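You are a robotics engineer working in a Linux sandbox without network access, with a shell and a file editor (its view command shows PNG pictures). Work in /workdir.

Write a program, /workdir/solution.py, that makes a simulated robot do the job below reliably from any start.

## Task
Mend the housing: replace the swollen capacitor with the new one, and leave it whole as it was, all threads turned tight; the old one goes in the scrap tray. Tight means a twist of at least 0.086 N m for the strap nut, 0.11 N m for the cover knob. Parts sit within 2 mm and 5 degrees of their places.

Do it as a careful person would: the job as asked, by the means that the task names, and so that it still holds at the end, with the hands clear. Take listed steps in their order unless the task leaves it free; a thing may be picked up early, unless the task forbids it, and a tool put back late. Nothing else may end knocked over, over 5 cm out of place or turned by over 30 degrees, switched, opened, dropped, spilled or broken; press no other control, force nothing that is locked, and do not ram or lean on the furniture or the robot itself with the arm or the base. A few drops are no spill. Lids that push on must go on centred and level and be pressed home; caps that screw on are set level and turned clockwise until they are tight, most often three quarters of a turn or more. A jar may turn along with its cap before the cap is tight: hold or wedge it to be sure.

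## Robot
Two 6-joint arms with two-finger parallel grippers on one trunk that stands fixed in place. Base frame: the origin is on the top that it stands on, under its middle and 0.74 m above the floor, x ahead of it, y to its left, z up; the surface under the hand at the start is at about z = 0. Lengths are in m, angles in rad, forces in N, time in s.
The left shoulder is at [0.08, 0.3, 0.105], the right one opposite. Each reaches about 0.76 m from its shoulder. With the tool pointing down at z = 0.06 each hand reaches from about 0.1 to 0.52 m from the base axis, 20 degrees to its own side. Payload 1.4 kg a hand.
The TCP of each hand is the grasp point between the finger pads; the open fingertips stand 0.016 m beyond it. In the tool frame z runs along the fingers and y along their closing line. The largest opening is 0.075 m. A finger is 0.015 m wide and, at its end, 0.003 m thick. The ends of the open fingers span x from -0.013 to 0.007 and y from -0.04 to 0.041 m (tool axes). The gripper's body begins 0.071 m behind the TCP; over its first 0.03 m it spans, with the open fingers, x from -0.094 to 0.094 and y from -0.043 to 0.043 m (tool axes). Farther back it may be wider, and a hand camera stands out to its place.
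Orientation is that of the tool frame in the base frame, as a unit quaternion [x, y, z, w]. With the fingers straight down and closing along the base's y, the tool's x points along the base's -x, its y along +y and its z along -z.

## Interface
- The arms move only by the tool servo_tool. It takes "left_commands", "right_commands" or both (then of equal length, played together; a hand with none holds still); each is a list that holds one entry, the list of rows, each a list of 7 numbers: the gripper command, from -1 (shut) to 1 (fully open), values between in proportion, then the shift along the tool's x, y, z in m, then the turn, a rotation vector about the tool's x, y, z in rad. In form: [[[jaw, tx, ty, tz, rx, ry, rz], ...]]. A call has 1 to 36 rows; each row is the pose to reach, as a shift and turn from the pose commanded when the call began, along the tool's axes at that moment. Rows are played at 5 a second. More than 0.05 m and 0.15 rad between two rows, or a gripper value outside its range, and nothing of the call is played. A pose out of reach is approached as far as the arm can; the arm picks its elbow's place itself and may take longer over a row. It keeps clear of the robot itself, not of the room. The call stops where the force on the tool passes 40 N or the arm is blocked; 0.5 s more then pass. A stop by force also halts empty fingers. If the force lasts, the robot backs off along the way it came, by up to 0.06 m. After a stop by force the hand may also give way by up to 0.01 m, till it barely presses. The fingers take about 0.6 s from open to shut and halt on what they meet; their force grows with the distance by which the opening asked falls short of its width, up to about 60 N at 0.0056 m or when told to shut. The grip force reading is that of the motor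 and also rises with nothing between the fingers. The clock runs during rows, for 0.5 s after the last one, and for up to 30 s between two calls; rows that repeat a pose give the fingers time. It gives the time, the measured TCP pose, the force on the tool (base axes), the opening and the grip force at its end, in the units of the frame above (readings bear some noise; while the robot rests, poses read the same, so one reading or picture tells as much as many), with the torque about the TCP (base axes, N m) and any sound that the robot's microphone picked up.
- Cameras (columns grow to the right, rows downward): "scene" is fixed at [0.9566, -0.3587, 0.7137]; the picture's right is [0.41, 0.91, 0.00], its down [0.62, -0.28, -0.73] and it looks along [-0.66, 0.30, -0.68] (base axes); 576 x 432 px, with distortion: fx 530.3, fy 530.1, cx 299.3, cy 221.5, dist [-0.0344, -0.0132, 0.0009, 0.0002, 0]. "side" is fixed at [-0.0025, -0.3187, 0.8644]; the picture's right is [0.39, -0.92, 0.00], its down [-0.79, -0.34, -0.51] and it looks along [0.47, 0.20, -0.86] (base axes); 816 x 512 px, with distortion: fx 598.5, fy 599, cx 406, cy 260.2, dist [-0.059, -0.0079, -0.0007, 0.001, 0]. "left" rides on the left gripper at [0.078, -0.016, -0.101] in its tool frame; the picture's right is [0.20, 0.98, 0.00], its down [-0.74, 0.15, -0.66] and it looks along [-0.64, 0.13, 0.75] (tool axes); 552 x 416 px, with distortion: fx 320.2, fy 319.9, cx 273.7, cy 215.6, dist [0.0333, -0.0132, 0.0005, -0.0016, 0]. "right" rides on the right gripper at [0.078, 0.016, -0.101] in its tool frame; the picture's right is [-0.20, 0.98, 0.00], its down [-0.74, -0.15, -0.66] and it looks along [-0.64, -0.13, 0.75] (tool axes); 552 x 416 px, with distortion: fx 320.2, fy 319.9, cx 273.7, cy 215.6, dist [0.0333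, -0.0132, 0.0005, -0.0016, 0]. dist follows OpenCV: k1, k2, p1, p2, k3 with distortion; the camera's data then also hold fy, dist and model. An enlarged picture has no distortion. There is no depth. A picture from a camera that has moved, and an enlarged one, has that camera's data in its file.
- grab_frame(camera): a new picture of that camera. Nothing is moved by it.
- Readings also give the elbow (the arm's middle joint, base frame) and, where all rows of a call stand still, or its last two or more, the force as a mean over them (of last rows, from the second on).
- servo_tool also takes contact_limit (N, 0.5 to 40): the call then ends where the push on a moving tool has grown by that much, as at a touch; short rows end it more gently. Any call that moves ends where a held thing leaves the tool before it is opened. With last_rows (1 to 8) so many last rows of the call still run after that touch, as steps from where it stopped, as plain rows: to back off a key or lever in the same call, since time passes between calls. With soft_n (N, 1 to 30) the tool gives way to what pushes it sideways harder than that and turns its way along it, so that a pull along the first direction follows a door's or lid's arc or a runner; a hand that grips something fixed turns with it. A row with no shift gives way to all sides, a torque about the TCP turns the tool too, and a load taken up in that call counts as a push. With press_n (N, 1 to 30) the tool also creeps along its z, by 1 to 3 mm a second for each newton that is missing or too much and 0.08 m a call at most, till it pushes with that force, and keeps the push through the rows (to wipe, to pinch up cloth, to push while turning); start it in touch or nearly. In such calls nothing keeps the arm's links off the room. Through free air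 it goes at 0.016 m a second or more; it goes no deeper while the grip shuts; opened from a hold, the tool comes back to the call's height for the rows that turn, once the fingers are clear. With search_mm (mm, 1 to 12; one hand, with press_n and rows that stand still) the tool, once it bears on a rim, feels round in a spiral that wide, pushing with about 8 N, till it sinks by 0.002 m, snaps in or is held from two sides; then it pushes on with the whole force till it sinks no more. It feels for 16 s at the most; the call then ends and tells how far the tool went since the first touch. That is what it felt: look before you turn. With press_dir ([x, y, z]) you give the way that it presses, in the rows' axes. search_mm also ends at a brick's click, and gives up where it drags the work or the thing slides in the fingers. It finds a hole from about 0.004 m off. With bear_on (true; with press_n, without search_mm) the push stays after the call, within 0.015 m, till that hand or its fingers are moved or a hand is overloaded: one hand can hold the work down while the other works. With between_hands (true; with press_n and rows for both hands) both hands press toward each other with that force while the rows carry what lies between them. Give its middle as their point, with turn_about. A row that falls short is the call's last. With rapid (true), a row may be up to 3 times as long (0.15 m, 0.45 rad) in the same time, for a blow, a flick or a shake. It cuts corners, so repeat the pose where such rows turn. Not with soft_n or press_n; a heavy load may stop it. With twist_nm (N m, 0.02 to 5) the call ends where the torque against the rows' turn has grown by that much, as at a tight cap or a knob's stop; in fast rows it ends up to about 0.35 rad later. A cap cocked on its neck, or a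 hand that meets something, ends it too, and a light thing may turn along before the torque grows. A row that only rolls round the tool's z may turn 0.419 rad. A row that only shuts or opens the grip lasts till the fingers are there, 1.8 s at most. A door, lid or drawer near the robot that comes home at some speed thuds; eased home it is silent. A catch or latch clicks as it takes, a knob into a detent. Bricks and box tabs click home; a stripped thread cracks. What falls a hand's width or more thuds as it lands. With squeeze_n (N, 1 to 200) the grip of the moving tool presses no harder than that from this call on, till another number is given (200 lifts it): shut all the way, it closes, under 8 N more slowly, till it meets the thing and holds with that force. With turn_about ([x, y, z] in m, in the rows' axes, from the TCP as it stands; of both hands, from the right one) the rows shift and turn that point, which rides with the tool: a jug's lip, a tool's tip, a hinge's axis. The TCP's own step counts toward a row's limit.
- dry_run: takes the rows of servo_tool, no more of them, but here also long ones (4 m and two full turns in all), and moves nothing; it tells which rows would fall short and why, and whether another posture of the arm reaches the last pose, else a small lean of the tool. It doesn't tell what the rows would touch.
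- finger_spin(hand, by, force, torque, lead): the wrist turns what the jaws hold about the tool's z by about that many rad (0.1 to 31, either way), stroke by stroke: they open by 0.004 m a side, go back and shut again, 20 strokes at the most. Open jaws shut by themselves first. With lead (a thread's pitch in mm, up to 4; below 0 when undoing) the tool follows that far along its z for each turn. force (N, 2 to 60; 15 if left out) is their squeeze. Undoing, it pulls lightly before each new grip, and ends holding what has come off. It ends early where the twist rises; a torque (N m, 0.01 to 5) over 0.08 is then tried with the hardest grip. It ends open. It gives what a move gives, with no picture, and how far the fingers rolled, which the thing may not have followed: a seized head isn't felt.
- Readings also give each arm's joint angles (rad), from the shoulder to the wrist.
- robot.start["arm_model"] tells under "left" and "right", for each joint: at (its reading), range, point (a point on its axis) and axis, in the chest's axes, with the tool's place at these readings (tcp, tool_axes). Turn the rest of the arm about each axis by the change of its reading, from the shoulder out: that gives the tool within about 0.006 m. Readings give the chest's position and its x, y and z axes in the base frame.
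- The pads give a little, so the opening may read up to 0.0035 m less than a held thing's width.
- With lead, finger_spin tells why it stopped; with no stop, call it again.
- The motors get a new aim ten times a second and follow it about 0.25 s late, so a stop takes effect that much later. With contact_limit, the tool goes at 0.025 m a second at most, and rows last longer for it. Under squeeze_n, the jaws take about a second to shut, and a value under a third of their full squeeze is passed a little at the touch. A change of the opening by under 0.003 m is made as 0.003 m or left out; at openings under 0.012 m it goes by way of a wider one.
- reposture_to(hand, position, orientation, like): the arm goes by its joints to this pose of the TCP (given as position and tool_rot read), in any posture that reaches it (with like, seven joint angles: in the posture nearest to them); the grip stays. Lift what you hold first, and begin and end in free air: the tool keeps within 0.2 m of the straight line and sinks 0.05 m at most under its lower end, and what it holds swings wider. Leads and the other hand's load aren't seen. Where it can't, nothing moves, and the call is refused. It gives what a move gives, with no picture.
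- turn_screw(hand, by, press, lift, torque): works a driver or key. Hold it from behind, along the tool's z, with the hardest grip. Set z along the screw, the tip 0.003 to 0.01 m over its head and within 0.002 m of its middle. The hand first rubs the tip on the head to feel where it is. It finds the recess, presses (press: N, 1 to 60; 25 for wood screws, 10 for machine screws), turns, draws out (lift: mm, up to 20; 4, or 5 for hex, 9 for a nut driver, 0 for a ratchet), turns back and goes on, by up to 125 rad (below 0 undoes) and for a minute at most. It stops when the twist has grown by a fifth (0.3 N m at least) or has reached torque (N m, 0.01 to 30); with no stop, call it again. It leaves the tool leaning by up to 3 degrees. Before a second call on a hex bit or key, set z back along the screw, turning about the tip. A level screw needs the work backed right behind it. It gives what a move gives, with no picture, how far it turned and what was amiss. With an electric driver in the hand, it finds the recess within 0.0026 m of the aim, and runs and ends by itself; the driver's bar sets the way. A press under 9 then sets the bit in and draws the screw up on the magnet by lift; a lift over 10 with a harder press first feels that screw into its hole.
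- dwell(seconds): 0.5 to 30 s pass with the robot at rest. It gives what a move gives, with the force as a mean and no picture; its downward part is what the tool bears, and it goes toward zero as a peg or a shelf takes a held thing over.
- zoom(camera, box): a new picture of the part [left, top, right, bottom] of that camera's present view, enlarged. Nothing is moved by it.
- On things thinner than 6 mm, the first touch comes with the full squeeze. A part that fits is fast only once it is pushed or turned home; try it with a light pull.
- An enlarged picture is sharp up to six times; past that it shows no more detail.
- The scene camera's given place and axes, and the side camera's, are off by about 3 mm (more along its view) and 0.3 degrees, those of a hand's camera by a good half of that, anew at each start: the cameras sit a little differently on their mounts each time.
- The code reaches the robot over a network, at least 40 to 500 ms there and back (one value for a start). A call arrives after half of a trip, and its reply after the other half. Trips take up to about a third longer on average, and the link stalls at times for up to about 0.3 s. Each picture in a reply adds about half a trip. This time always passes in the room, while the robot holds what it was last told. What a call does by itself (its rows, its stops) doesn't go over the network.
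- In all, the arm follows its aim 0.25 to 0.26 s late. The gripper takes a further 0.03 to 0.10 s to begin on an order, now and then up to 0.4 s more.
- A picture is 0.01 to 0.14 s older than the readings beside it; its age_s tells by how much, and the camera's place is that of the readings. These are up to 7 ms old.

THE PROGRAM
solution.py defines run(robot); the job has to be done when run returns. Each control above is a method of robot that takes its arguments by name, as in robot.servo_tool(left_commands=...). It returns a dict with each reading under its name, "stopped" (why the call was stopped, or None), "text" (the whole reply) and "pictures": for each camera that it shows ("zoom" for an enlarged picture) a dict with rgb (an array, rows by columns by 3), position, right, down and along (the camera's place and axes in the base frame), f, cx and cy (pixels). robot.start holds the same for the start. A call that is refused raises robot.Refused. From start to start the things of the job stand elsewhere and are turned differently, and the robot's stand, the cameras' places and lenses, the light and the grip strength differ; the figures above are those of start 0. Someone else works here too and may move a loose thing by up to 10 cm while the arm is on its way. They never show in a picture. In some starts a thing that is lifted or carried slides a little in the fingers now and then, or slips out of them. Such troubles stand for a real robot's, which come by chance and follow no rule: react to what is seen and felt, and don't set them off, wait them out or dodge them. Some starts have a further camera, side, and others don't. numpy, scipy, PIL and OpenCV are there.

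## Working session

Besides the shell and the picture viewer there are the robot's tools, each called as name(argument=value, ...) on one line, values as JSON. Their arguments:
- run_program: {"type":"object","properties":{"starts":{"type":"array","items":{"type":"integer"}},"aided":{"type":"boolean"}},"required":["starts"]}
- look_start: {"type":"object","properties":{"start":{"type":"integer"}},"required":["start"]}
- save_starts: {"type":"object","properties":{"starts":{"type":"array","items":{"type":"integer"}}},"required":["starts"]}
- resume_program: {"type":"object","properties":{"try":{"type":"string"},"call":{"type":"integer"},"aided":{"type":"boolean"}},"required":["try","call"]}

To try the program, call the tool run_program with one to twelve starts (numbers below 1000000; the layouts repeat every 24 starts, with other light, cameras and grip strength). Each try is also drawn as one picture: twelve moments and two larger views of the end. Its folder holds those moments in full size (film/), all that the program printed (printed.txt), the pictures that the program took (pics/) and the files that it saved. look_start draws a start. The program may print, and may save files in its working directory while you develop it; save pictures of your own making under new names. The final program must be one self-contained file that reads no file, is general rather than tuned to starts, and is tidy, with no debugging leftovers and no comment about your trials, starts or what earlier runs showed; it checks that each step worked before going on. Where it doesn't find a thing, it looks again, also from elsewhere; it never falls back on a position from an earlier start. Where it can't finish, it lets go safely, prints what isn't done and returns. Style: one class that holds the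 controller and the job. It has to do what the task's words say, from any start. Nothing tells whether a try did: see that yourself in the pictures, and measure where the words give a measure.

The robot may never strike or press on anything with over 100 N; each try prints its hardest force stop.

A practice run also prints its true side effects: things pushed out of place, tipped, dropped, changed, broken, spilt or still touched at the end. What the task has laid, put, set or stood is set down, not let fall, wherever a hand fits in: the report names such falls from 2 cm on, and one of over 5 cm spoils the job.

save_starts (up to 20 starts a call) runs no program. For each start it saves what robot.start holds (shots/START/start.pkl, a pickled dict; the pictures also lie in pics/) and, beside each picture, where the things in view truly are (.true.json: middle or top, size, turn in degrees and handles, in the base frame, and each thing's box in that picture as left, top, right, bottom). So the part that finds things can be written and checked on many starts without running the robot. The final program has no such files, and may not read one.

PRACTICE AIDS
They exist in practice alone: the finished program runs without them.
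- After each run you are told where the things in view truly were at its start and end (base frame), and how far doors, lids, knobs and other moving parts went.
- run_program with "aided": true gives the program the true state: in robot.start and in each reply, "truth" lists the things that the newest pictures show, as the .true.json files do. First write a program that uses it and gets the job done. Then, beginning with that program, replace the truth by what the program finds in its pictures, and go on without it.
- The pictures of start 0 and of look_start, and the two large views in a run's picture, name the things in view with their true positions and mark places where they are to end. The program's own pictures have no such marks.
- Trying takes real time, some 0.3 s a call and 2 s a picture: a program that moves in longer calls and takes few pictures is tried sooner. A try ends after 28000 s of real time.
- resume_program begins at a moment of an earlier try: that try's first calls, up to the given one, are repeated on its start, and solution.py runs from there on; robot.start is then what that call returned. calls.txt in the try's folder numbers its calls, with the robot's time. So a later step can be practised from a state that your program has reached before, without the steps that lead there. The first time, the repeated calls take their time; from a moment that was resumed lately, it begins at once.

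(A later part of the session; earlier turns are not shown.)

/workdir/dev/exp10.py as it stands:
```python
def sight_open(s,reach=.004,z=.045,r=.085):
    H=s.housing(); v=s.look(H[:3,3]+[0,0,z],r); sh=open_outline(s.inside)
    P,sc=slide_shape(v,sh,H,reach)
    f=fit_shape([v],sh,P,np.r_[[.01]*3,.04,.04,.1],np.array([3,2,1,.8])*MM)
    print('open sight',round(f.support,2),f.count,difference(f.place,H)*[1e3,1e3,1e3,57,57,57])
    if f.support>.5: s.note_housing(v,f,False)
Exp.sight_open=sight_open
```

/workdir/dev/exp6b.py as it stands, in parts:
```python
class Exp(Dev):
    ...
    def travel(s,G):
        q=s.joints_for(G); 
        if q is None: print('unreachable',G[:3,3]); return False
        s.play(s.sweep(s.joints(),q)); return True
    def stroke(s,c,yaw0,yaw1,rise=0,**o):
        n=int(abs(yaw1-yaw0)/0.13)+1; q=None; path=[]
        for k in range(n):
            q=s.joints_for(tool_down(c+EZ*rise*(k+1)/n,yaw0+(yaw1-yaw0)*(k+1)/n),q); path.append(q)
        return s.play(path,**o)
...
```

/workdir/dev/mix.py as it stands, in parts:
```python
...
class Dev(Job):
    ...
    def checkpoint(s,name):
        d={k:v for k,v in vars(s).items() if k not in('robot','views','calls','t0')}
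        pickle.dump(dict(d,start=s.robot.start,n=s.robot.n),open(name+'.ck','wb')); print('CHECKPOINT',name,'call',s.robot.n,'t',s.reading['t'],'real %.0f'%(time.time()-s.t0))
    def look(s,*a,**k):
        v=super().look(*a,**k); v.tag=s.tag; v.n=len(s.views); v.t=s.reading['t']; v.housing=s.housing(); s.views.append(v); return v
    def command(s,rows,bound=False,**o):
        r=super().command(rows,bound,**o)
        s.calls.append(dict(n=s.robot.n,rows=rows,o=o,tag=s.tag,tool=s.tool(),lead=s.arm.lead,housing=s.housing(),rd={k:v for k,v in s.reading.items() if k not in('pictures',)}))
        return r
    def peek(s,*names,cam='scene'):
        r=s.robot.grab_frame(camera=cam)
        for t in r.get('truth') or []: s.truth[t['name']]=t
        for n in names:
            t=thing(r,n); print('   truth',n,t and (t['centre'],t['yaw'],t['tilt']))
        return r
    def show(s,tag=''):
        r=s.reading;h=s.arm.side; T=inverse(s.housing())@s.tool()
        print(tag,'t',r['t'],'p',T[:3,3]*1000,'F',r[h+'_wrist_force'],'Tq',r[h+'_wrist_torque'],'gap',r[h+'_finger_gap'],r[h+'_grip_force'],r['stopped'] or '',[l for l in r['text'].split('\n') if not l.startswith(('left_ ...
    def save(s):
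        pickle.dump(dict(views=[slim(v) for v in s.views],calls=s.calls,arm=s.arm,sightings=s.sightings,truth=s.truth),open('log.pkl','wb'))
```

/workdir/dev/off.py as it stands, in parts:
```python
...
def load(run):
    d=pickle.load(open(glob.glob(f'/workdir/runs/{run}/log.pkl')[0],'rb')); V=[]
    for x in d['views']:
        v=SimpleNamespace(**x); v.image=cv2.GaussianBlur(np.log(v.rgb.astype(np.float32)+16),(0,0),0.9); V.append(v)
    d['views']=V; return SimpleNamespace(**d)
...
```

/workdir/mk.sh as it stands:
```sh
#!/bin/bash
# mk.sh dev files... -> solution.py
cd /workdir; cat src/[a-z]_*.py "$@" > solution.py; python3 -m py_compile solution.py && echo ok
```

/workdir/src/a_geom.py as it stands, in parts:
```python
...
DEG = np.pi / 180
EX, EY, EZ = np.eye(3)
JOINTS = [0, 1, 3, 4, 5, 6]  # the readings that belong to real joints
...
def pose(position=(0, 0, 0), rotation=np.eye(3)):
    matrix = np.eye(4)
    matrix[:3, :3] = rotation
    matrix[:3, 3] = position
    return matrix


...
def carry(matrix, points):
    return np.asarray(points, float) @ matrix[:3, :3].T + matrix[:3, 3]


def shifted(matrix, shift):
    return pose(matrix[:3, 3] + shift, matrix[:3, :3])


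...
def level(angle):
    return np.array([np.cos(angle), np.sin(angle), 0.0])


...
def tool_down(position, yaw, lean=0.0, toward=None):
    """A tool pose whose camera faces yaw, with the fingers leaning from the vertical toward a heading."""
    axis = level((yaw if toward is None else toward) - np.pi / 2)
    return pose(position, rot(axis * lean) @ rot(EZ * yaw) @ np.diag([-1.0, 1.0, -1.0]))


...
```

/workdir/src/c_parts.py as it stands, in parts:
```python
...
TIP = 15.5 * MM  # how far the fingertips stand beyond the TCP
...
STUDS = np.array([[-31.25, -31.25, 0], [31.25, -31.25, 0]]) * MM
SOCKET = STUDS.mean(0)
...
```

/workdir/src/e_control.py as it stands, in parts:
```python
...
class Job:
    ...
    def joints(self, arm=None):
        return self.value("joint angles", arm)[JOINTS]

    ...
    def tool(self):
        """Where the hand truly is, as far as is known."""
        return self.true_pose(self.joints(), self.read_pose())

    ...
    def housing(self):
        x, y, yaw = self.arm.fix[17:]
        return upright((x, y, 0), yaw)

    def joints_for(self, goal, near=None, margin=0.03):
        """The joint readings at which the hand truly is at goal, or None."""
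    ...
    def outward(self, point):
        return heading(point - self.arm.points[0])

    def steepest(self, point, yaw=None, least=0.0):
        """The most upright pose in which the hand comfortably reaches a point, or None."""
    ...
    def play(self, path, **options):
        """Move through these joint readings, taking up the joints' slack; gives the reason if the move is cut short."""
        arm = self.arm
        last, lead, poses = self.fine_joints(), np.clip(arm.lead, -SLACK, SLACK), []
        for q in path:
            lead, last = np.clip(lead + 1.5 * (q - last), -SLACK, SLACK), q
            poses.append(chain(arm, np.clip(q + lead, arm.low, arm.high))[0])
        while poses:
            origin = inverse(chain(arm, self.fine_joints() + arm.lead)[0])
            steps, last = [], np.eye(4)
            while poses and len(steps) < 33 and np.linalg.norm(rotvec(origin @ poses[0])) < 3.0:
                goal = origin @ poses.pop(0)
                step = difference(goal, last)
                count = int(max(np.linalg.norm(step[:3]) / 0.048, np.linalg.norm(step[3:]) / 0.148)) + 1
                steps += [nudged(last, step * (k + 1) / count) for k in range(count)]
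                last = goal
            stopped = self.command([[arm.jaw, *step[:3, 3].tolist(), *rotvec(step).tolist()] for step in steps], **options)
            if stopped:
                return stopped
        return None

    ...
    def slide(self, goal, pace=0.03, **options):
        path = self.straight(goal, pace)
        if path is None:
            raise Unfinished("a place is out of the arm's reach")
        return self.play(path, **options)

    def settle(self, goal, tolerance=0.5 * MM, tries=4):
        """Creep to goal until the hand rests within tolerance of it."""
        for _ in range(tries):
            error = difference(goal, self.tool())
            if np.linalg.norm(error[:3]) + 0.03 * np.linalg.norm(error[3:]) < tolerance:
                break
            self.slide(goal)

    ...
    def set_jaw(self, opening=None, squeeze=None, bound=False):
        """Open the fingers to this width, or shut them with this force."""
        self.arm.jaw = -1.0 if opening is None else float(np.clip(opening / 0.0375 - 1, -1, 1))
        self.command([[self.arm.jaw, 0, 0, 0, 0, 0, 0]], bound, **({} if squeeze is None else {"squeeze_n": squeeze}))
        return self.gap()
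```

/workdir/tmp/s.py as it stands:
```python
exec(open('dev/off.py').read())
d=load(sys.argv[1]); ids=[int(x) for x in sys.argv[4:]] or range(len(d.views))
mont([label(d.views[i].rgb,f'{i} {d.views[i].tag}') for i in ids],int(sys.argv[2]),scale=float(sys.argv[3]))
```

View /workdir/tmp/a.png

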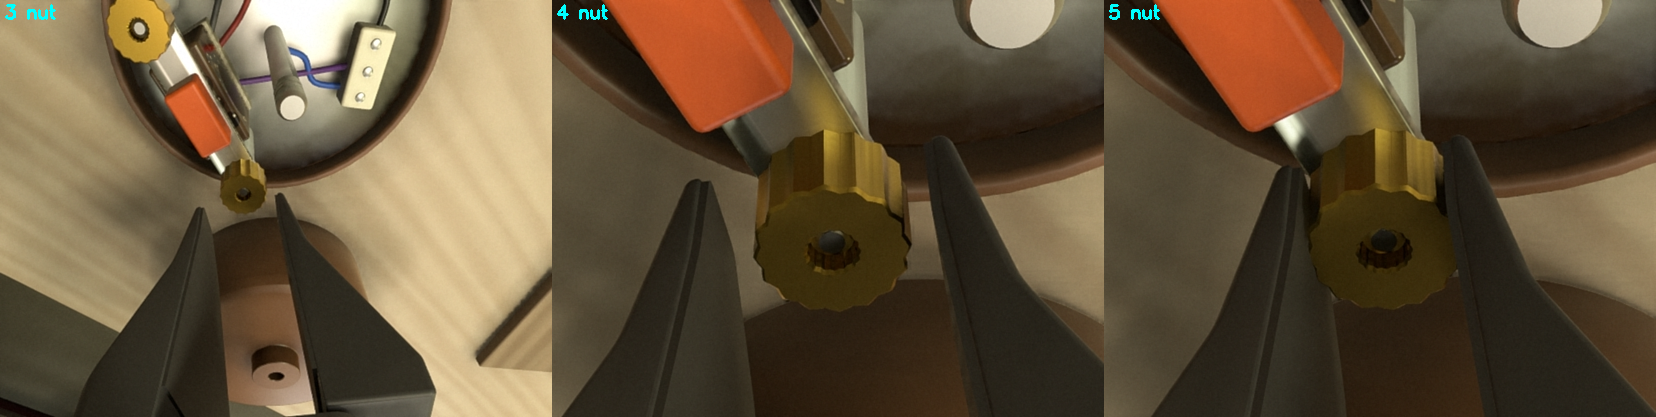

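```bash
cd /workdir && cat > dev/exp12.py <<'E'
def nuts(s): return [(t['centre'],t['yaw'],t['tilt']) for t in s.peek(cam='right')['truth'] if 'nut' in t['name'] and t['centre'][0]>.38]
def run(robot):
    s=Exp(robot,'018_start16/nut1')
    try:
        k=1; A=.6; mid=-17*DEG+.3; c=carry(s.housing(),STUDS[k]+[0,0,.0615+TIP+.005])
        s.tag='back'
        s.look(c-TIP*EZ,.03); print(nuts(s))
        G=tool_down(c+[0,0,.008],mid+A); s.slide(G,.004); s.settle(G); s.show('over'); s.look(c-TIP*EZ,.03)
        for dz in (.004,.002,0,-.002,-.004):
            s.slide(tool_down(c+[0,0,dz],mid+A),.002,bound=True); s.show('dz %g'%dz); print(nuts(s))
        s.look(c-TIP*EZ,.03)
        for i in range(40):
            s.stroke(c-[0,0,.002],mid+A,mid-A,bound=True,twist_nm=.12); c=c-EZ*.8e-3*2*A/2/np.pi; s.show('turn %d'%i); print(nuts(s))
            if s.reading['stopped']: break
            s.set_jaw(0.025)
            s.stroke(c,mid-A,mid+A); s.set_jaw(squeeze=20)
            if i==28: s.checkpoint('nearly')
    finally: s.save()
E
./mk.sh dev/mix.py dev/exp6b.py dev/exp10.py dev/exp12.py
```

```text
ok
```

resume_program(try="018_start16", call=351, aided=true)

```text
start 16: the program ran to its end; ended at 811 s after 181 calls; force stops 0; side effects: sw nut1 is still touched; picture: runs/019_start16/film.png
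truly, at the start (base frame, m): brown switch housing middle [0.376, -0.137, 0.049], turned -17.0 degrees; housing cover middle [0.376, -0.137, 0.052], turned -17.0 degrees; new capacitor middle [0.67, -0.077, 0.021], turned 40.0 degrees; cover knob middle [0.376, -0.137, 0.097], turned -17.0 degrees; scrap top [0.13, -0.075, 0.004], turned -9.0 degrees; switch housing leaflet middle [0.406, 0.135, 0.133], turned 8.0 degrees; scrap tray middle [0.13, -0.075, 0.015], turned -9.0 degrees; spares board middle [0.692, -0.102, 0.01], turned 36.0 degrees
truly, at the end (base frame, m): brown switch housing middle [0.376, -0.138, 0.049], turned -18.0 degrees; capacitor strap middle [0.367, -0.167, 0.062], turned -18.0 degrees; housing cover middle [0.494, -0.249, 0.036], turned -32.0 degrees; new capacitor middle [0.67, -0.077, 0.021], turned 40.0 degrees; strap nut middle [0.337, -0.158, 0.064], turned -18.0 degrees; strap nut middle [0.396, -0.177, 0.064], turned -23.0 degrees; cover knob middle [0.251, -0.199, 0.009], turned -63.0 degrees; swollen capacitor middle [0.367, -0.167, 0.037], turned -18.0 degrees; switch housing leaflet middle [0.406, 0.135, 0.133], turned 8.0 degrees; scrap tray middle [0.13, -0.075, 0.015], turned -9.0 degrees; spares board middle [0.692, -0.102, 0.01], turned 36.0 degrees
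], -12.0, 0)]
turn 16 t 680.9 p [ 30.6  -31.19  79.54] F [2.0, 0.0, 0.1] Tq [0.06, -0.07, 0.03] gap 0.0171 16.5  
[([0.396, -0.177, 0.067], -79.0, 0)]
turn 17 t 689.9 p [ 32.   -31.68  78.6 ] F [2.7, 1.4, 1.2] Tq [-0.12, 0.06, 0.07] gap 0.0161 16.1  
[([0.396, -0.177, 0.066], -146.0, 0)]
turn 18 t 698.2 p [ 31.26 -31.37  79.03] F [0.4, -0.4, 0.8] Tq [-0.06, 0.05, 0.1] gap 0.0171 16.9  
[([0.396, -0.177, 0.066], 146.0, 0)]
turn 19 t 705.9 p [ 31.28 -31.17  79.31] F [2.6, 0.1, 2.1] Tq [0.06, 0.0, 0.04] gap 0.0161 15.8  
[([0.396, -0.177, 0.066], 79.0, 0)]
turn 20 t 714.1 p [ 30.41 -30.93  77.92] F [2.9, -0.7, 1.8] Tq [0.02, 0.03, 0.04] gap 0.0171 16.5  
[([0.396, -0.177, 0.066], 12.0, 0)]
turn 21 t 722.0 p [ 31.45 -31.29  77.51] F [2.6, 0.5, 1.6] Tq [0.0, -0.07, 0.04] gap 0.0161 16.1  
[([0.396, -0.177, 0.066], -55.0, 0)]
turn 22 t 730.8 p [ 31.98 -31.24  78.54] F [2.5, 0.5, 1.6] Tq [0.04, -0.04, 0.07] gap 0.0171 16.4  
[([0.396, -0.177, 0.066], -124.0, 0)]
turn 23 t 738.5 p [ 31.32 -31.56  77.93] F [-0.6, 0.0, 0.3] Tq [0.0, -0.14, 0.05] gap 0.0161 16.1  
[([0.396, -0.177, 0.066], 169.0, 0)]
turn 24 t 745.9 p [ 30.68 -31.26  77.99] F [4.9, 0.7, 3.5] Tq [-0.05, 0.04, 0.02] gap 0.0171 16.3  
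[([0.396, -0.177, 0.065], 101.0, 0)]
turn 25 t 753.5 p [ 30.82 -31.54  76.25] F [-1.7, -0.8, -0.2] Tq [0.17, -0.06, 0.08] gap 0.0162 16.3  
[([0.396, -0.177, 0.065], 34.0, 0)]
turn 26 t 762.4 p [ 31.04 -31.54  76.44] F [-3.1, -0.5, 0.3] Tq [-0.11, 0.02, 0.0] gap 0.0171 16.4  
[([0.396, -0.177, 0.065], -36.0, 0)]
turn 27 t 770.3 p [ 31.11 -30.7   77.44] F [0.8, -1.0, 0.6] Tq [0.2, -0.05, 0.06] gap 0.0161 16.5  
[([0.396, -0.177, 0.065], -101.0, 0)]
turn 28 t 777.9 p [ 31.37 -30.38  77.55] F [4.6, 0.3, 2.4] Tq [0.05, 0.08, 0.05] gap 0.0171 16.5  
[([0.396, -0.177, 0.065], -168.0, 0)]
CHECKPOINT nearly call 515 t 783.1 real 140
turn 29 t 786.9 p [ 31.02 -31.24  77.02] F [1.5, 0.1, 1.9] Tq [-0.05, -0.02, 0.07] gap 0.0162 16.8  
[([0.396, -0.177, 0.065], 124.0, 0)]
turn 30 t 795.0 p [ 30.42 -31.05  77.91] F [2.8, 0.5, 2.1] Tq [0.01, -0.01, 0.09] gap 0.0171 16.8  
[([0.396, -0.177, 0.065], 56.0, 0)]
turn 31 t 802.7 p [ 30.44 -30.43  77.32] F [5.5, 1.2, 2.3] Tq [-0.02, 0.12, 0.15] gap 0.0162 16.2  
[([0.396, -0.177, 0.064], -11.0, 0)]
turn 32 t 810.5 p [ 32.47 -30.61  76.53] F [-0.5, 0.2, -0.3] Tq [-0.12, 0.0, -0.03] gap 0.0161 16.6 stopped in row 6 (right hand): the torque grew by the amount asked; the commanded pose is now the measured one 
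[([0.396, -0.177, 0.064], -23.0, 0)]
```

```bash
cd /workdir && head -30 runs/019_start16/printed.txt; python3 tmp/s.py 019_start16 3 1
```

```text
[([0.395, -0.177, 0.086], -9.0, 0)]
over t 542.0 p [ 29.63 -32.61  88.31] F [3.4, 0.5, 0.2] Tq [0.0, -0.02, -0.02] gap 0.0171 16.8  
dz 0.004 t 543.1 p [ 30.9  -31.48  85.29] F [4.2, 1.5, 1.1] Tq [0.01, 0.03, 0.06] gap 0.0171 16.2  
[([0.396, -0.177, 0.072], -9.0, 0)]
dz 0.002 t 544.1 p [ 30.78 -31.97  82.11] F [-4.3, -1.5, -1.1] Tq [-0.03, -0.06, -0.02] gap 0.0171 16.7  
[([0.396, -0.177, 0.069], -9.0, 0)]
dz 0 t 545.0 p [ 31.15 -31.66  82.4 ] F [3.5, 0.3, 1.3] Tq [-0.01, -0.01, 0.02] gap 0.0171 16.3  
[([0.396, -0.177, 0.069], -8.0, 0)]
dz -0.002 t 546.0 p [ 30.91 -31.81  82.21] F [3.6, 1.2, 3.5] Tq [-0.01, 0.09, 0.04] gap 0.0171 16.4  
[([0.396, -0.177, 0.069], -9.0, 0)]
dz -0.004 t 547.3 p [ 30.89 -31.9   81.81] F [-1.0, -0.5, 2.6] Tq [-0.01, 0.0, -0.01] gap 0.0171 16.4  
[([0.396, -0.177, 0.069], -9.0, 0)]
turn 0 t 550.9 p [ 31.28 -31.37  81.99] F [2.9, 1.1, 1.6] Tq [0.0, -0.07, 0.04] gap 0.0171 16.1  
[([0.396, -0.177, 0.069], -76.0, 0)]
turn 1 t 559.4 p [ 31.36 -31.54  81.14] F [3.7, 1.2, 2.3] Tq [-0.09, 0.12, 0.06] gap 0.0162 16.3  
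[([0.396, -0.177, 0.069], -145.0, 0)]
turn 2 t 567.7 p [ 30.74 -31.25  81.12] F [2.6, 0.1, 2.0] Tq [-0.06, -0.05, 0.06] gap 0.0171 16.0  
[([0.396, -0.177, 0.069], 147.0, 0)]
turn 3 t 576.3 p [ 31.37 -31.25  80.24] F [4.9, 0.4, 1.9] Tq [-0.03, 0.0, 0.05] gap 0.0161 16.3  
[([0.396, -0.177, 0.069], 79.0, 0)]
turn 4 t 584.3 p [ 32.23 -31.7   80.32] F [-1.8, -0.6, -0.4] Tq [0.02, -0.04, 0.03] gap 0.0171 16.3  
[([0.396, -0.177, 0.068], 12.0, 0)]
turn 5 t 592.4 p [ 31.5  -31.38  79.83] F [-2.5, -1.0, 0.0] Tq [-0.02, -0.11, 0.07] gap 0.0161 16.2  
[([0.396, -0.177, 0.068], -56.0, 0)]
turn 6 t 599.7 p [ 31.63 -31.17  80.81] F [0.4, 0.0, 1.4] Tq [0.0, -0.01, 0.06] gap 0.0171 16.3  
[([0.396, -0.177, 0.068], -124.0, 0)]
turn 7 t 607.5 p [ 31.31 -30.7   80.45] F [4.0, -0.2, 0.9] Tq [0.05, -0.01, 0.02] gap 0.0161 16.5  
[([0.396, -0.177, 0.068], 169.0, 0)]
turn 8 t 616.5 p [ 30.27 -30.55  81.22] F [-1.6, -2.5, 0.3] Tq [-0.07, 0.02, 0.04] gap 0.0171 16.9  
[([0.396, -0.177, 0.068], 100.0, 0)]
```

View /workdir/tmp/a.png

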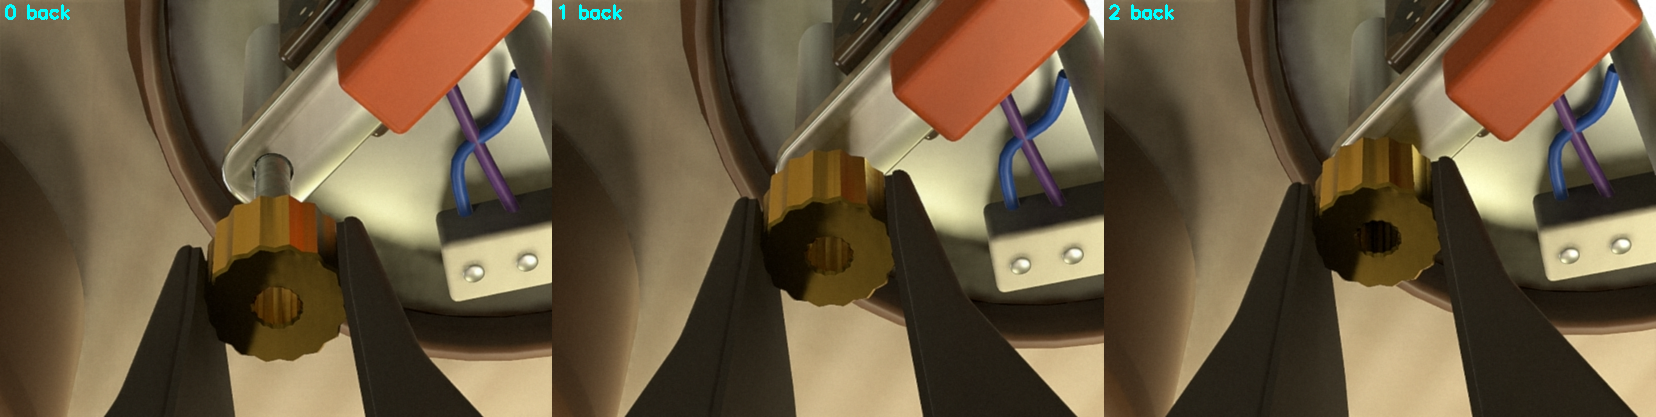

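```bash
cd /workdir && cat > dev/exp12.py <<'E'
def nuts(s): return [(t['centre'][2],t['yaw'],t['tilt']) for t in s.peek(cam='right')['truth'] if 'nut' in t['name'] and t['centre'][0]>.38]
def run(robot):
    s=Exp(robot,'019_start16/nearly')
    try:
        k=1; A=.6; mid=-17*DEG+.3; c=carry(s.housing(),STUDS[k]+[0,0,.0615+TIP+.0005])
        for i in range(2):
            s.stroke(c,mid+A,mid-A,bound=True); s.set_jaw(0.025); s.stroke(c,mid-A,mid+A); s.set_jaw(squeeze=20)
        s.stroke(c,mid+A,mid-.2,bound=True); s.set_jaw(0.025); s.stroke(c,mid-.2,mid+A); s.settle(tool_down(c,mid+A)); s.checkpoint('seat'); s.set_jaw(squeeze=40)
        for i in range(40):
            s.command([[-1,0,0,0,0,0,.04]]*3,True); r=s.reading
            print(i,'roll %.3f lead %.3f'%(s.joints()[5],s.arm.lead[5]),r['right_wrist_torque'][2],r['right_finger_gap'],r['right_grip_force'],nuts(s),'housing',s.truth['brown switch housing']['yaw'],r['stopped'] or '',[l for l in r['text'].split('\n') if 'ound' in l or 'crack' in l] or '')
    finally: s.save()
E
./mk.sh dev/mix.py dev/exp6b.py dev/exp10.py dev/exp12.py
```

```text
ok
```

resume_program(try="019_start16", call=515, aided=true)

```text
start 16: the program ran to its end; ended at 857 s after 96 calls; force stops 0; side effects: sw nut1 is still touched; picture: runs/020_start16/film.png
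truly, at the start (base frame, m): brown switch housing middle [0.376, -0.137, 0.049], turned -17.0 degrees; housing cover middle [0.376, -0.137, 0.052], turned -17.0 degrees; new capacitor middle [0.67, -0.077, 0.021], turned 40.0 degrees; cover knob middle [0.376, -0.137, 0.097], turned -17.0 degrees; scrap top [0.13, -0.075, 0.004], turned -9.0 degrees; switch housing leaflet middle [0.406, 0.135, 0.133], turned 8.0 degrees; scrap tray middle [0.13, -0.075, 0.015], turned -9.0 degrees; spares board middle [0.692, -0.102, 0.01], turned 36.0 degrees
truly, at the end (base frame, m): brown switch housing middle [0.376, -0.138, 0.049], turned -18.0 degrees; capacitor strap middle [0.366, -0.167, 0.062], turned -18.0 degrees; housing cover middle [0.494, -0.249, 0.036], turned -32.0 degrees; new capacitor middle [0.67, -0.077, 0.021], turned 40.0 degrees; strap nut middle [0.337, -0.158, 0.064], turned -18.0 degrees; strap nut middle [0.396, -0.177, 0.064], turned -41.0 degrees; cover knob middle [0.251, -0.199, 0.009], turned -63.0 degrees; swollen capacitor middle [0.366, -0.167, 0.037], turned -18.0 degrees; scrap top [0.13, -0.075, 0.004], turned -9.0 degrees; switch housing leaflet middle [0.406, 0.135, 0.133], turned 8.0 degrees; scrap tray middle [0.13, -0.075, 0.015], turned -9.0 degrees; spares board middle [0.692, -0.102, 0.01], turned 36.0 degrees
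 -18.0  
8 roll 0.143 lead 0.009 0.03 0.0161 32.5 [(0.064, -8.0, 0)] housing -18.0  
9 roll 0.176 lead 0.011 0.06 0.0161 32.5 [(0.064, -10.0, 0)] housing -18.0  
10 roll 0.209 lead 0.014 0.08 0.0161 33.0 [(0.064, -12.0, 0)] housing -18.0  
11 roll 0.246 lead 0.013 0.09 0.0161 32.8 [(0.064, -14.0, 0)] housing -18.0  
12 roll 0.279 lead 0.015 0.09 0.0161 32.8 [(0.064, -16.0, 0)] housing -18.0  
13 roll 0.309 lead 0.021 0.08 0.0161 32.7 [(0.064, -18.0, 0)] housing -18.0  
14 roll 0.346 lead 0.020 0.12 0.0161 32.6 [(0.064, -20.0, 0)] housing -18.0  
15 roll 0.382 lead 0.020 0.12 0.0161 32.6 [(0.064, -22.0, 0)] housing -18.0  
16 roll 0.415 lead 0.023 0.13 0.0161 32.4 [(0.064, -24.0, 0)] housing -18.0  
17 roll 0.449 lead 0.025 0.14 0.0161 33.4 [(0.064, -26.0, 0)] housing -18.0  
18 roll 0.485 lead 0.025 0.23 0.0161 32.6 [(0.064, -28.0, 0)] housing -18.0  
19 roll 0.520 lead 0.026 0.18 0.0161 33.2 [(0.064, -30.0, 0)] housing -18.0  
20 roll 0.557 lead 0.026 0.23 0.0161 33.7 [(0.064, -32.0, 0)] housing -18.0  
21 roll 0.588 lead 0.031 0.22 0.0161 33.4 [(0.064, -33.0, 0)] housing -18.0  
22 roll 0.625 lead 0.030 0.27 0.0161 33.2 [(0.064, -35.0, 0)] housing -18.0  
23 roll 0.656 lead 0.036 0.22 0.0161 33.0 [(0.064, -37.0, 0)] housing -18.0  
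24 roll 0.693 lead 0.035 0.25 0.0161 33.2 [(0.064, -38.0, 0)] housing -18.0  
25 roll 0.731 lead 0.034 0.2 0.0162 33.7 [(0.064, -39.0, 0)] housing -18.0  
26 roll 0.766 lead 0.036 0.28 0.0163 34.5 [(0.064, -39.0, 0)] housing -18.0  
27 roll 0.805 lead 0.033 0.24 0.0165 34.7 [(0.064, -39.0, 0)] housing -18.0  
28 roll 0.840 lead 0.036 0.25 0.0166 36.0 [(0.064, -40.0, 0)] housing -18.0  
29 roll 0.883 lead 0.030 0.23 0.0166 35.9 [(0.064, -40.0, 0)] housing -18.0  
30 roll 0.920 lead 0.030 0.23 0.0168 36.7 [(0.064, -40.0, 0)] housing -18.0  
31 roll 0.960 lead 0.027 0.16 0.0168 37.4 [(0.064, -41.0, 0)] housing -18.0  
32 roll 0.998 lead 0.027 0.16 0.0169 33.2 [(0.064, -41.0, 0)] housing -18.0  
33 roll 1.042 lead 0.020 0.19 0.0169 33.2 [(0.064, -41.0, 0)] housing -18.0  
34 roll 1.084 lead 0.016 0.16 0.0169 33.0 [(0.064, -41.0, 0)] housing -18.0  
35 roll 1.124 lead 0.014 0.07 0.0168 32.8 [(0.064, -41.0, 0)] housing -18.0  
36 roll 1.162 lead 0.014 0.07 0.0166 32.2 [(0.064, -41.0, 0)] housing -18.0  
37 roll 1.201 lead 0.013 0.1 0.0166 31.6 [(0.064, -41.0, 0)] housing -18.0  
38 roll 1.239 lead 0.014 0.09 0.0165 31.1 [(0.064, -41.0, 0)] housing -18.0  
39 roll 1.285 lead 0.007 0.04 0.0163 29.7 [(0.064, -41.0, 0)] housing -18.0
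```

```bash
cd /workdir && python3 - <<'E'
exec(open('dev/off.py').read())
np.set_printoptions(precision=4)
d=pickle.load(open('runs/020_start16/log.pkl','rb'))
for c in d['calls'][-42:-10]:
    r=c['rd']; print(c['n'],c['rows'][-1][4:],np.array(r['right_joint angles'])[JOINTS],c['lead'],r['right_wrist_torque'])
print(d['arm'].axes, d['arm'].tool)
print(r['text'])
E
```

```text
530 [-0.0034901055836746727, 0.01454381986209741, 0.012329270153321317] [ 0.363  0.504  1.377  1.257  1.55  -0.173] [-0.0008  0.0025  0.0036 -0.001  -0.0008  0.004 ] [-0.02, 0.02, 0.05]
531 [0, 0, 0] [ 0.363  0.504  1.377  1.257  1.548 -0.168] [-0.0014  0.0019  0.0031 -0.0011  0.0015 -0.0011] [-0.02, -0.02, 0.0]
532 [0, 0, 0.04] [ 0.358  0.504  1.377  1.257  1.548 -0.136] [-0.0012  0.0028  0.002   0.      0.0017  0.0025] [-0.08, -0.01, 0.05]
534 [0, 0, 0.04] [ 0.354  0.504  1.377  1.255  1.548 -0.103] [-0.0013  0.0038  0.0006  0.0021  0.0016  0.0052] [-0.08, 0.06, 0.03]
536 [0, 0, 0.04] [ 0.351  0.504  1.377  1.255  1.548 -0.072] [-0.0022  0.0042  0.0002  0.003   0.0014  0.0099] [-0.12, 0.01, 0.06]
538 [0, 0, 0.04] [ 0.346  0.504  1.377  1.253  1.548 -0.031] [-0.0019  0.0051 -0.0005  0.0044  0.0016  0.0044] [-0.02, 0.01, 0.02]
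540 [0, 0, 0.04] [0.342 0.504 1.377 1.253 1.548 0.002] [-0.0014  0.005  -0.0003  0.0047  0.0012  0.0072] [-0.06, 0.03, 0.07]
542 [0, 0, 0.04] [0.337 0.504 1.377 1.253 1.548 0.037] [-0.0014  0.0046  0.0003  0.005   0.0015  0.0077] [-0.01, 0.05, 0.03]
544 [0, 0, 0.04] [0.333 0.508 1.374 1.257 1.55  0.073] [-0.0023  0.0012  0.005   0.0009 -0.0002  0.0072] [-0.1, -0.02, 0.05]
546 [0, 0, 0.04] [0.328 0.508 1.374 1.257 1.55  0.106] [-0.0024  0.0005  0.0061  0.0004  0.0002  0.0098] [-0.06, -0.01, 0.06]
548 [0, 0, 0.04] [0.325 0.506 1.375 1.255 1.548 0.143] [-0.0017  0.0014  0.0055  0.0009  0.0013  0.0087] [-0.08, 0.06, 0.03]
550 [0, 0, 0.04] [0.319 0.503 1.381 1.25  1.548 0.176] [-0.0019  0.0041  0.0018  0.0049  0.0022  0.0112] [-0.08, 0.01, 0.06]
552 [0, 0, 0.04] [0.316 0.503 1.381 1.251 1.548 0.209] [-0.0026  0.0026  0.0038  0.0029  0.0021  0.014 ] [-0.11, -0.04, 0.08]
554 [0, 0, 0.04] [0.312 0.503 1.382 1.251 1.552 0.246] [-0.0038  0.0011  0.0058  0.0022 -0.0014  0.0126] [0.02, 0.06, 0.09]
556 [0, 0, 0.04] [0.307 0.499 1.386 1.251 1.55  0.279] [-0.0028  0.002   0.0045  0.0017  0.0005  0.0154] [-0.15, -0.03, 0.09]
558 [0, 0, 0.04] [0.304 0.499 1.388 1.25  1.548 0.309] [-0.0032  0.0005  0.0067  0.0018  0.0022  0.0213] [0.05, -0.04, 0.08]
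560 [0, 0, 0.04] [0.3   0.497 1.389 1.25  1.55  0.346] [-0.0037 -0.0009  0.0088  0.0006  0.0004  0.0201] [0.07, -0.08, 0.12]
562 [0, 0, 0.04] [0.295 0.494 1.395 1.246 1.55  0.382] [-0.003  -0.0005  0.008   0.0043  0.0006  0.0199] [-0.04, 0.05, 0.12]
564 [0, 0, 0.04] [0.291 0.494 1.395 1.248 1.548 0.415] [-0.0026 -0.0033  0.0118  0.      0.0025  0.023 ] [0.03, -0.1, 0.13]
566 [0, 0, 0.04] [0.286 0.489 1.403 1.243 1.546 0.449] [-0.0016 -0.0014  0.0092  0.004   0.0045  0.0249] [-0.03, -0.06, 0.14]
568 [0, 0, 0.04] [0.283 0.489 1.403 1.246 1.548 0.485] [-0.0025 -0.0049  0.0142 -0.0008  0.0026  0.025 ] [-0.01, -0.06, 0.23]
570 [0, 0, 0.04] [0.281 0.482 1.412 1.237 1.55  0.52 ] [-0.0038 -0.001   0.0096  0.0051  0.0003  0.0263] [-0.1, -0.02, 0.18]
572 [0, 0, 0.04] [0.278 0.476 1.421 1.234 1.55  0.557] [-0.0038  0.0005  0.0072  0.0076  0.      0.0255] [-0.11, 0.07, 0.23]
574 [0, 0, 0.04] [0.274 0.475 1.422 1.234 1.552 0.588] [-0.0046 -0.0024  0.0114  0.0047 -0.0015  0.0308] [-0.04, -0.1, 0.22]
576 [0, 0, 0.04] [0.271 0.466 1.435 1.225 1.552 0.625] [-0.0047  0.0031  0.0047  0.0112 -0.0017  0.0303] [-0.17, 0.09, 0.27]
578 [0, 0, 0.04] [0.269 0.466 1.436 1.227 1.553 0.656] [-0.0059 -0.0009  0.0104  0.0068 -0.0028  0.0358] [-0.16, 0.07, 0.22]
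580 [0, 0, 0.04] [0.265 0.463 1.44  1.227 1.557 0.693] [-0.0069 -0.0026  0.0131  0.0046 -0.0061  0.0352] [0.02, -0.13, 0.25]
582 [0, 0, 0.04] [0.258 0.45  1.457 1.215 1.552 0.731] [-0.0036  0.0047  0.0031  0.015  -0.0009  0.0338] [-0.08, -0.09, 0.2]
584 [0, 0, 0.04] [0.255 0.449 1.461 1.216 1.55  0.766] [-0.0026  0.0012  0.0072  0.0122  0.0006  0.0356] [-0.15, 0.06, 0.28]
586 [0, 0, 0.04] [0.251 0.445 1.466 1.216 1.55  0.805] [-0.0023 -0.0004  0.0091  0.0097  0.0008  0.0335] [-0.05, -0.1, 0.24]
588 [0, 0, 0.04] [0.248 0.44  1.473 1.213 1.55  0.84 ] [-0.0026 -0.0007  0.0095  0.0099  0.0009  0.0355] [-0.01, -0.08, 0.25]
590 [0, 0, 0.04] [0.246 0.433 1.484 1.21  1.552 0.883] [-0.003   0.001   0.0074  0.0114 -0.0012  0.0295] [-0.04, -0.1, 0.23]
[[ 0.      0.      1.    ]
 [-0.0057  1.      0.    ]
 [-0.0057  1.      0.    ]
 [-0.0057  1.      0.    ]
 [-0.9997 -0.0057  0.0246]
 [-0.0246  0.0035 -0.9997]] [[-0.9997  0.0047 -0.0246  0.3969]
 [ 0.0047  1.      0.0035 -0.2971]
 [ 0.0246  0.0034 -0.9997  0.1224]
 [ 0.      0.      0.      1.    ]]
t: 844.7
left_position: [0.3988, 0.2967, 0.1236]
left_tool_rot: [0.0, 1.0, -0.003, -0.001]
left_wrist_force: [-0.6, -0.1, 0.3]
left_mean force: [-0.02, 0.05, -0.25]
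left_wrist_torque: [0.02, 0.02, 0.01]
left_finger_gap: 0.075
left_grip_force: 0.0
left_joint angles: [0.007, 0.438, 0.0, 1.295, 1.41, 1.566, 0.007]
left_elbow: [0.1919, 0.2991, 0.3439]
right_position: [0.3976, -0.177, 0.078]
right_tool_rot: [0.313, 0.95, 0.012, 0.001]
right_wrist_force: [1.2, 1.1, 0.9]
right_mean force: [0.35, 0.54, 0.45]
right_wrist_torque: [-0.04, -0.1, 0.23]
right_finger_gap: 0.0166
right_grip_force: 35.9
right_joint angles: [0.246, 0.433, 0.0, 1.484, 1.21, 1.552, 0.883]
right_elbow: [0.187, -0.2682, 0.345]
right joints allow a turn about the tool's z of: [1.047, -3.142]
chest position: [0.0001, -0.0001, 0.105]
chest axes: [[1.0, 0.0, 0.0], [0.0, 1.0, 0.0], [0.0, 0.0, 1.0]]
```

```bash
cd /workdir && grep CHECK runs/020_start16/printed.txt
cat > dev/exp12.py <<'E'
def nuts(s): return [(t['centre'][2],t['yaw'],t['tilt']) for t in s.peek(cam='right')['truth'] if 'nut' in t['name'] and t['centre'][0]>.38]
def run(robot):
    s=Exp(robot,'020_start16/seat')
    try:
        k=1; A=.6; mid=-17*DEG+.3; c=carry(s.housing(),STUDS[k]+[0,0,.0615+TIP+.0005])
        for sq in (15,15,20,20,25,25,30,30,40,40,50,50,200,200,200):
            s.set_jaw(squeeze=sq); tq=[]
            for j in range(4):
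                s.stroke(c,mid+A-j*.3,mid+A-.3-j*.3,bound=True); tq.append(s.reading['right_wrist_torque'][2]); r=s.reading
                if any('ound' in l or 'crack' in l for l in r['text'].split('\n')): print(r['text'][-200:])
            print(sq,tq,r['right_grip_force'],nuts(s),'housing',s.truth['brown switch housing']['yaw'],s.truth['brown switch housing']['centre'])
            s.set_jaw(0.025); s.stroke(c,mid-A,mid+A); s.settle(tool_down(c,mid+A))
    finally: s.save()
E
./mk.sh dev/mix.py dev/exp6b.py dev/exp10.py dev/exp12.py
```

```text
CHECKPOINT seat call 530 t 806.1 real 10
ok
```

resume_program(try="020_start16", call=530, aided=true)

```text
start 16: the program ran to its end; ended at 999 s after 177 calls; force stops 0; side effects: none; picture: runs/021_start16/film.png
truly, at the start (base frame, m): brown switch housing middle [0.376, -0.137, 0.049], turned -17.0 degrees; housing cover middle [0.376, -0.137, 0.052], turned -17.0 degrees; new capacitor middle [0.67, -0.077, 0.021], turned 40.0 degrees; cover knob middle [0.376, -0.137, 0.097], turned -17.0 degrees; scrap top [0.13, -0.075, 0.004], turned -9.0 degrees; switch housing leaflet middle [0.406, 0.135, 0.133], turned 8.0 degrees; scrap tray middle [0.13, -0.075, 0.015], turned -9.0 degrees; spares board middle [0.692, -0.102, 0.01], turned 36.0 degrees
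truly, at the end (base frame, m): brown switch housing middle [0.376, -0.138, 0.049], turned -18.0 degrees; capacitor strap middle [0.366, -0.167, 0.062], turned -18.0 degrees; housing cover middle [0.494, -0.249, 0.036], turned -32.0 degrees; new capacitor middle [0.67, -0.077, 0.021], turned 40.0 degrees; strap nut middle [0.337, -0.157, 0.064], turned -18.0 degrees; strap nut middle [0.396, -0.177, 0.064], turned -90.0 degrees; cover knob middle [0.251, -0.199, 0.009], turned -63.0 degrees; swollen capacitor middle [0.366, -0.167, 0.037], turned -18.0 degrees; scrap top [0.13, -0.075, 0.004], turned -9.0 degrees; switch housing leaflet middle [0.406, 0.135, 0.133], turned 8.0 degrees; scrap tray middle [0.13, -0.075, 0.015], turned -9.0 degrees; spares board middle [0.692, -0.102, 0.01], turned 36.0 degrees
15 [0.14, 0.13, 0.21, 0.08] 15.6 [(0.064, -26.0, 0)] housing -18.0 [0.376, -0.138, 0.049]
15 [0.1, 0.02, 0.16, 0.12] 17.1 [(0.064, -27.0, 0)] housing -18.0 [0.376, -0.138, 0.049]
20 [0.14, 0.07, 0.16, 0.11] 20.7 [(0.064, -28.0, 0)] housing -18.0 [0.376, -0.138, 0.049]
20 [0.13, 0.04, 0.19, 0.18] 21.2 [(0.064, -29.0, 0)] housing -18.0 [0.376, -0.138, 0.049]
25 [0.22, 0.08, 0.19, 0.22] 27.1 [(0.064, -37.0, 0)] housing -18.0 [0.376, -0.138, 0.049]
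25 [0.24, 0.11, 0.16, 0.19] 27.3 [(0.064, -38.0, 0)] housing -18.0 [0.376, -0.138, 0.049]
30 [0.26, 0.17, 0.05, 0.25] 32.5 [(0.064, -39.0, 0)] housing -18.0 [0.376, -0.138, 0.049]
30 [0.3, 0.15, 0.2, 0.19] 31.7 [(0.064, -40.0, 0)] housing -18.0 [0.376, -0.138, 0.049]
40 [0.38, 0.25, 0.08, 0.29] 34.3 [(0.064, -42.0, 0)] housing -18.0 [0.376, -0.138, 0.049]
40 [0.28, 0.25, 0.01, 0.34] 33.0 [(0.064, -43.0, 0)] housing -18.0 [0.376, -0.138, 0.049]
50 [0.41, 0.53, 0.28, 0.14] 54.8 [(0.064, -57.0, 0)] housing -18.0 [0.376, -0.138, 0.049]
50 [0.12, 0.53, 0.32, 0.14] 55.2 [(0.064, -58.0, 0)] housing -18.0 [0.376, -0.138, 0.049]
200 [0.12, 0.63, 0.34, 0.09] 55.5 [(0.064, -59.0, 0)] housing -18.0 [0.376, -0.138, 0.049]
200 [0.13, 0.52, 0.35, 0.1] 55.0 [(0.064, -59.0, 0)] housing -18.0 [0.376, -0.138, 0.049]
200 [0.17, 0.28, 0.06, 0.57] 54.7 [(0.064, -90.0, 0)] housing -18.0 [0.376, -0.138, 0.049]
```

```bash
cd /workdir
python3 - <<'E'
s=open('src/e_control.py').read()
s=s.replace("""                count = int(max(np.linalg.norm(step[:3]) / 0.048, np.linalg.norm(step[3:]) / 0.148)) + 1""","""                count = int(max(np.linalg.norm(step[:3]) / 0.048, np.linalg.norm(step[3:]) / (0.44 if "rapid" in options else 0.148))) + 1""")
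open('src/e_control.py','w').write(s)
E
cat >> dev/exp10.py <<'E'
def stroke(s,c,yaw0,yaw1,rise=0,lean=0,step=.13,**o):
    n=int(abs(yaw1-yaw0)/step)+1; q=None; path=[]
    for k in range(n):
        yaw=yaw0+(yaw1-yaw0)*(k+1)/n
        q=s.joints_for(tip_at(c+EZ*rise*(k+1)/n,yaw,lean),q); path.append(q)
    if step>.14: o['rapid']=True
    return s.play(path,**o)
Exp.stroke2=stroke
def tip_at(p,yaw,lean=0,depth=.012): return tool_down(p,yaw,lean)@pose((0,0,-depth))
def park(s,p,z,lean=0,opening=.03,yaw=None):
    p=np.r_[p,0]; yaw=s.outward(p) if yaw is None else yaw
    T=s.tool(); s.slide(shifted(T,[0,0,max(0.001,.125-T[2,3])]))
    s.travel(tool_down(p+[0,0,.125],yaw,lean)); s.slide(tool_down(p+[0,0,z+.01],yaw,lean)); s.slide(tool_down(p+[0,0,z-.002],yaw,lean),.003); s.show('down'); s.look(p,.04); s.set_jaw(opening); s.slide(tool_down(p+[0,0,.05],yaw,lean)); s.look(p,.05); s.slide(tool_down(p+[0,0,.125],yaw,lean))
E
cat > dev/exp13.py <<'E'
def nuts(s): return [(t['centre'][2],t['yaw'],t['tilt']) for t in s.peek(cam='right')['truth'] if 'nut' in t['name'] and t['centre'][0]<.38 and t['centre'][2]>.03]
def run(robot):
    s=Exp(robot,'018_start16/nut1')
    try:
        s.tag='park'; park(s,(.31,-.27),.019); s.inside.discard('nut 1')
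        s.set_jaw(.023); s.tag='nut'; A=1.45; mid=s.az; L=.2
        H=s.housing(); c=carry(H,STUDS[0]+[0,0,.0675])
        s.travel(tip_at(c+[0,0,.05],mid-A,L)); s.slide(tip_at(c+[0,0,.02],mid-A,L)); s.sight_open(); c=carry(s.housing(),STUDS[0]+[0,0,.0675])
        s.slide(tip_at(c,mid-A,L),.005); s.settle(tip_at(c,mid-A,L)); s.show('at'); s.look(c,.025)
        for i in range(20):
            s.set_jaw(squeeze=20)
            rise=.8e-3*2*A/2/np.pi
            s.stroke2(c,mid-A,mid+A,rise,L,.26,bound=True); c=c+EZ*rise; s.show('turned')
            if i in(0,5): s.look(c,.025)
            if i>10:
                T=s.tool(); s.slide(shifted(T,[0,0,.008]),.004,bound=True); s.show('pull %d %.1f'%(i,(s.tool()-T)[2,3]*1000))
                if s.tool()[2,3]>T[2,3]+.005:
                    s.slide(shifted(s.tool(),[0,0,.008]),.004); s.show('lift'); s.look(c,.03); break
                s.slide(T,bound=True)
            s.set_jaw(0.023); a=nuts(s)
            s.stroke2(c,mid+A,mid-A,0,L,.26); s.show('back'); s.settle(tip_at(c,mid-A,L),tries=1)
            print(i,a,nuts(s))
        s.checkpoint('nut0')
        s.tag='park'; park(s,(.35,-.29),.017,L); s.inside.discard('nut 0'); s.peek()
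        s.checkpoint('nonuts'); s.tag='strap'
        for dy in (0,.9,1.9,-.9,-1.9):
            G=s.steepest(H[:3,3]+[0,0,.135]-.025*level(s.az+dy),s.az+dy)
            s.travel(G); s.sight_open(); s.look(carry(H,SOCKET+[0,0,.06]),.042)
    finally: s.save()
E
./mk.sh dev/mix.py dev/exp6b.py dev/exp10.py dev/exp13.py
```

```text
ok
```

resume_program(try="018_start16", call=351, aided=true)

```text
start 16: the program ran to its end; ended at 711 s after 146 calls; force stops 0; side effects: none; picture: runs/022_start16/film.png
truly, at the start (base frame, m): brown switch housing middle [0.376, -0.137, 0.049], turned -17.0 degrees; housing cover middle [0.376, -0.137, 0.052], turned -17.0 degrees; new capacitor middle [0.67, -0.077, 0.021], turned 40.0 degrees; cover knob middle [0.376, -0.137, 0.097], turned -17.0 degrees; scrap top [0.13, -0.075, 0.004], turned -9.0 degrees; switch housing leaflet middle [0.406, 0.135, 0.133], turned 8.0 degrees; scrap tray middle [0.13, -0.075, 0.015], turned -9.0 degrees; spares board middle [0.692, -0.102, 0.01], turned 36.0 degrees
truly, at the end (base frame, m): brown switch housing middle [0.376, -0.138, 0.049], turned -18.0 degrees; capacitor strap middle [0.366, -0.167, 0.062], turned -18.0 degrees; housing cover middle [0.494, -0.249, 0.036], turned -32.0 degrees; new capacitor middle [0.67, -0.077, 0.021], turned 40.0 degrees; strap nut middle [0.35, -0.289, 0.006], turned 12.0 degrees; strap nut middle [0.311, -0.27, 0.006], turned -37.0 degrees; cover knob middle [0.251, -0.199, 0.009], turned -63.0 degrees; swollen capacitor middle [0.366, -0.168, 0.037], turned -18.0 degrees; scrap top [0.13, -0.075, 0.004], turned -9.0 degrees; switch housing leaflet middle [0.406, 0.135, 0.133], turned 8.0 degrees; scrap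 tray middle [0.13, -0.075, 0.015], turned -9.0 degrees; spares board middle [0.692, -0.102, 0.01], turned 36.0 degrees
0.05] gap 0.0231 0.2  
6 [(0.067, 43.0, 0)] [(0.067, 43.0, 0)]
turned t 624.7 p [-29.94 -32.22  82.06] F [-2.0, 0.5, 0.5] Tq [-0.06, -0.02, -0.07] gap 0.0168 15.7  
back t 628.7 p [-32.49 -29.01  82.61] F [-1.3, -0.7, -0.6] Tq [-0.02, -0.02, 0.05] gap 0.0228 0.0  
7 [(0.067, -149.0, 0)] [(0.067, -149.0, 0)]
turned t 633.9 p [-29.58 -32.23  83.08] F [-1.0, -0.6, -0.4] Tq [0.03, -0.03, -0.05] gap 0.0171 16.5  
back t 637.9 p [-32.21 -30.13  83.43] F [-1.4, 0.3, 0.3] Tq [0.07, 0.0, 0.06] gap 0.0231 0.1  
8 [(0.068, 16.0, 0)] [(0.068, 16.0, 0)]
turned t 643.1 p [-29.91 -31.82  82.76] F [0.2, 1.0, 0.0] Tq [-0.01, 0.06, -0.07] gap 0.0161 16.2  
back t 647.0 p [-31.03 -29.65  82.92] F [0.6, 1.0, -0.4] Tq [0.0, -0.01, 0.06] gap 0.0231 0.1  
9 [(0.068, 178.0, 0)] [(0.068, 178.0, 0)]
turned t 652.5 p [-29.9  -32.22  83.46] F [-0.4, 0.3, -0.4] Tq [-0.02, 0.03, 0.02] gap 0.0166 16.3  
back t 656.5 p [-31.21 -29.4   83.74] F [2.4, 0.9, -0.7] Tq [0.05, 0.04, 0.01] gap 0.0226 0.0  
10 [(0.068, -14.0, 0)] [(0.068, -14.0, 0)]
turned t 661.6 p [-29.7  -31.94  83.85] F [-2.0, 0.1, 0.3] Tq [-0.02, -0.11, -0.07] gap 0.0171 16.4  
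pull 11 0.5 t 662.6 p [-30.38 -32.56  84.36] F [-1.1, -0.9, -6.2] Tq [0.01, -0.07, 0.01] gap 0.0171 16.5  
back t 667.5 p [-32.21 -30.33  84.22] F [0.3, 0.9, -0.2] Tq [0.0, 0.02, 0.01] gap 0.0231 0.0  
11 [(0.069, 151.0, 0)] [(0.069, 151.0, 0)]
turned t 672.5 p [-30.87 -30.86  83.76] F [-3.5, -1.6, -1.0] Tq [0.02, -0.04, -0.05] gap 0.0161 16.2  
pull 12 0.4 t 674.0 p [-31.32 -31.75  84.16] F [-2.6, -2.2, -7.7] Tq [0.06, -0.07, 0.0] gap 0.0161 15.6  
back t 678.8 p [-32.76 -29.16  84.32] F [2.8, -0.3, -0.1] Tq [0.03, 0.07, 0.03] gap 0.0231 0.0  
12 [(0.069, -47.0, 0)] [(0.069, -47.0, 0)]
turned t 684.1 p [-29.45 -32.67  84.56] F [0.5, 1.6, 0.6] Tq [0.04, 0.01, -0.01] gap 0.0168 16.4  
pull 13 7.7 t 685.1 p [-29.92 -33.04  92.23] F [-0.9, 0.7, -1.1] Tq [0.0, -0.02, -0.02] gap 0.0168 16.2  
lift t 686.1 p [-30.54 -33.6  100.8 ] F [-0.9, -0.5, 0.0] Tq [0.03, -0.03, 0.02] gap 0.0168 17.2  
CHECKPOINT nut0 call 472 t 686.1 real 79
down t 693.4 p [  18.4  -152.01   20.24] F [-2.9, -0.2, 7.7] Tq [-0.04, -0.04, 0.0] gap 0.0168 16.3  
CHECKPOINT nonuts call 482 t 696.5 real 85
open sight 0.88 443 [-0.87 -1.52  0.19 -0.08  0.17 -0.47]
open sight 0.93 477 [-0.81  1.19  0.47  0.22 -0.06 -0.33]
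open sight 0.86 449 [-1.08  0.67  0.03  0.18 -0.01 -0.28]
open sight 0.9 457 [-0.   -0.25  0.16  0.22  0.03 -0.33]
open sight 0.88 454 [-0.64 -0.75  0.17  0.13  0.01 -0.22]
```

```bash
cd /workdir && python3 - <<'E'
exec(open('dev/off.py').read())
d=load('022_start16'); print([(i,v.tag) for i,v in enumerate(d.views)])
E
python3 tmp/s.py 022_start16 3 1 0 1 3 4 10 12 14 16 18
```

```text
[(0, 'park'), (1, 'park'), (2, 'nut'), (3, 'nut'), (4, 'nut'), (5, 'nut'), (6, 'nut'), (7, 'park'), (8, 'park'), (9, 'strap'), (10, 'strap'), (11, 'strap'), (12, 'strap'), (13, 'strap'), (14, 'strap'), (15, 'strap'), (16, 'strap'), (17, 'strap'), (18, 'strap')]
```

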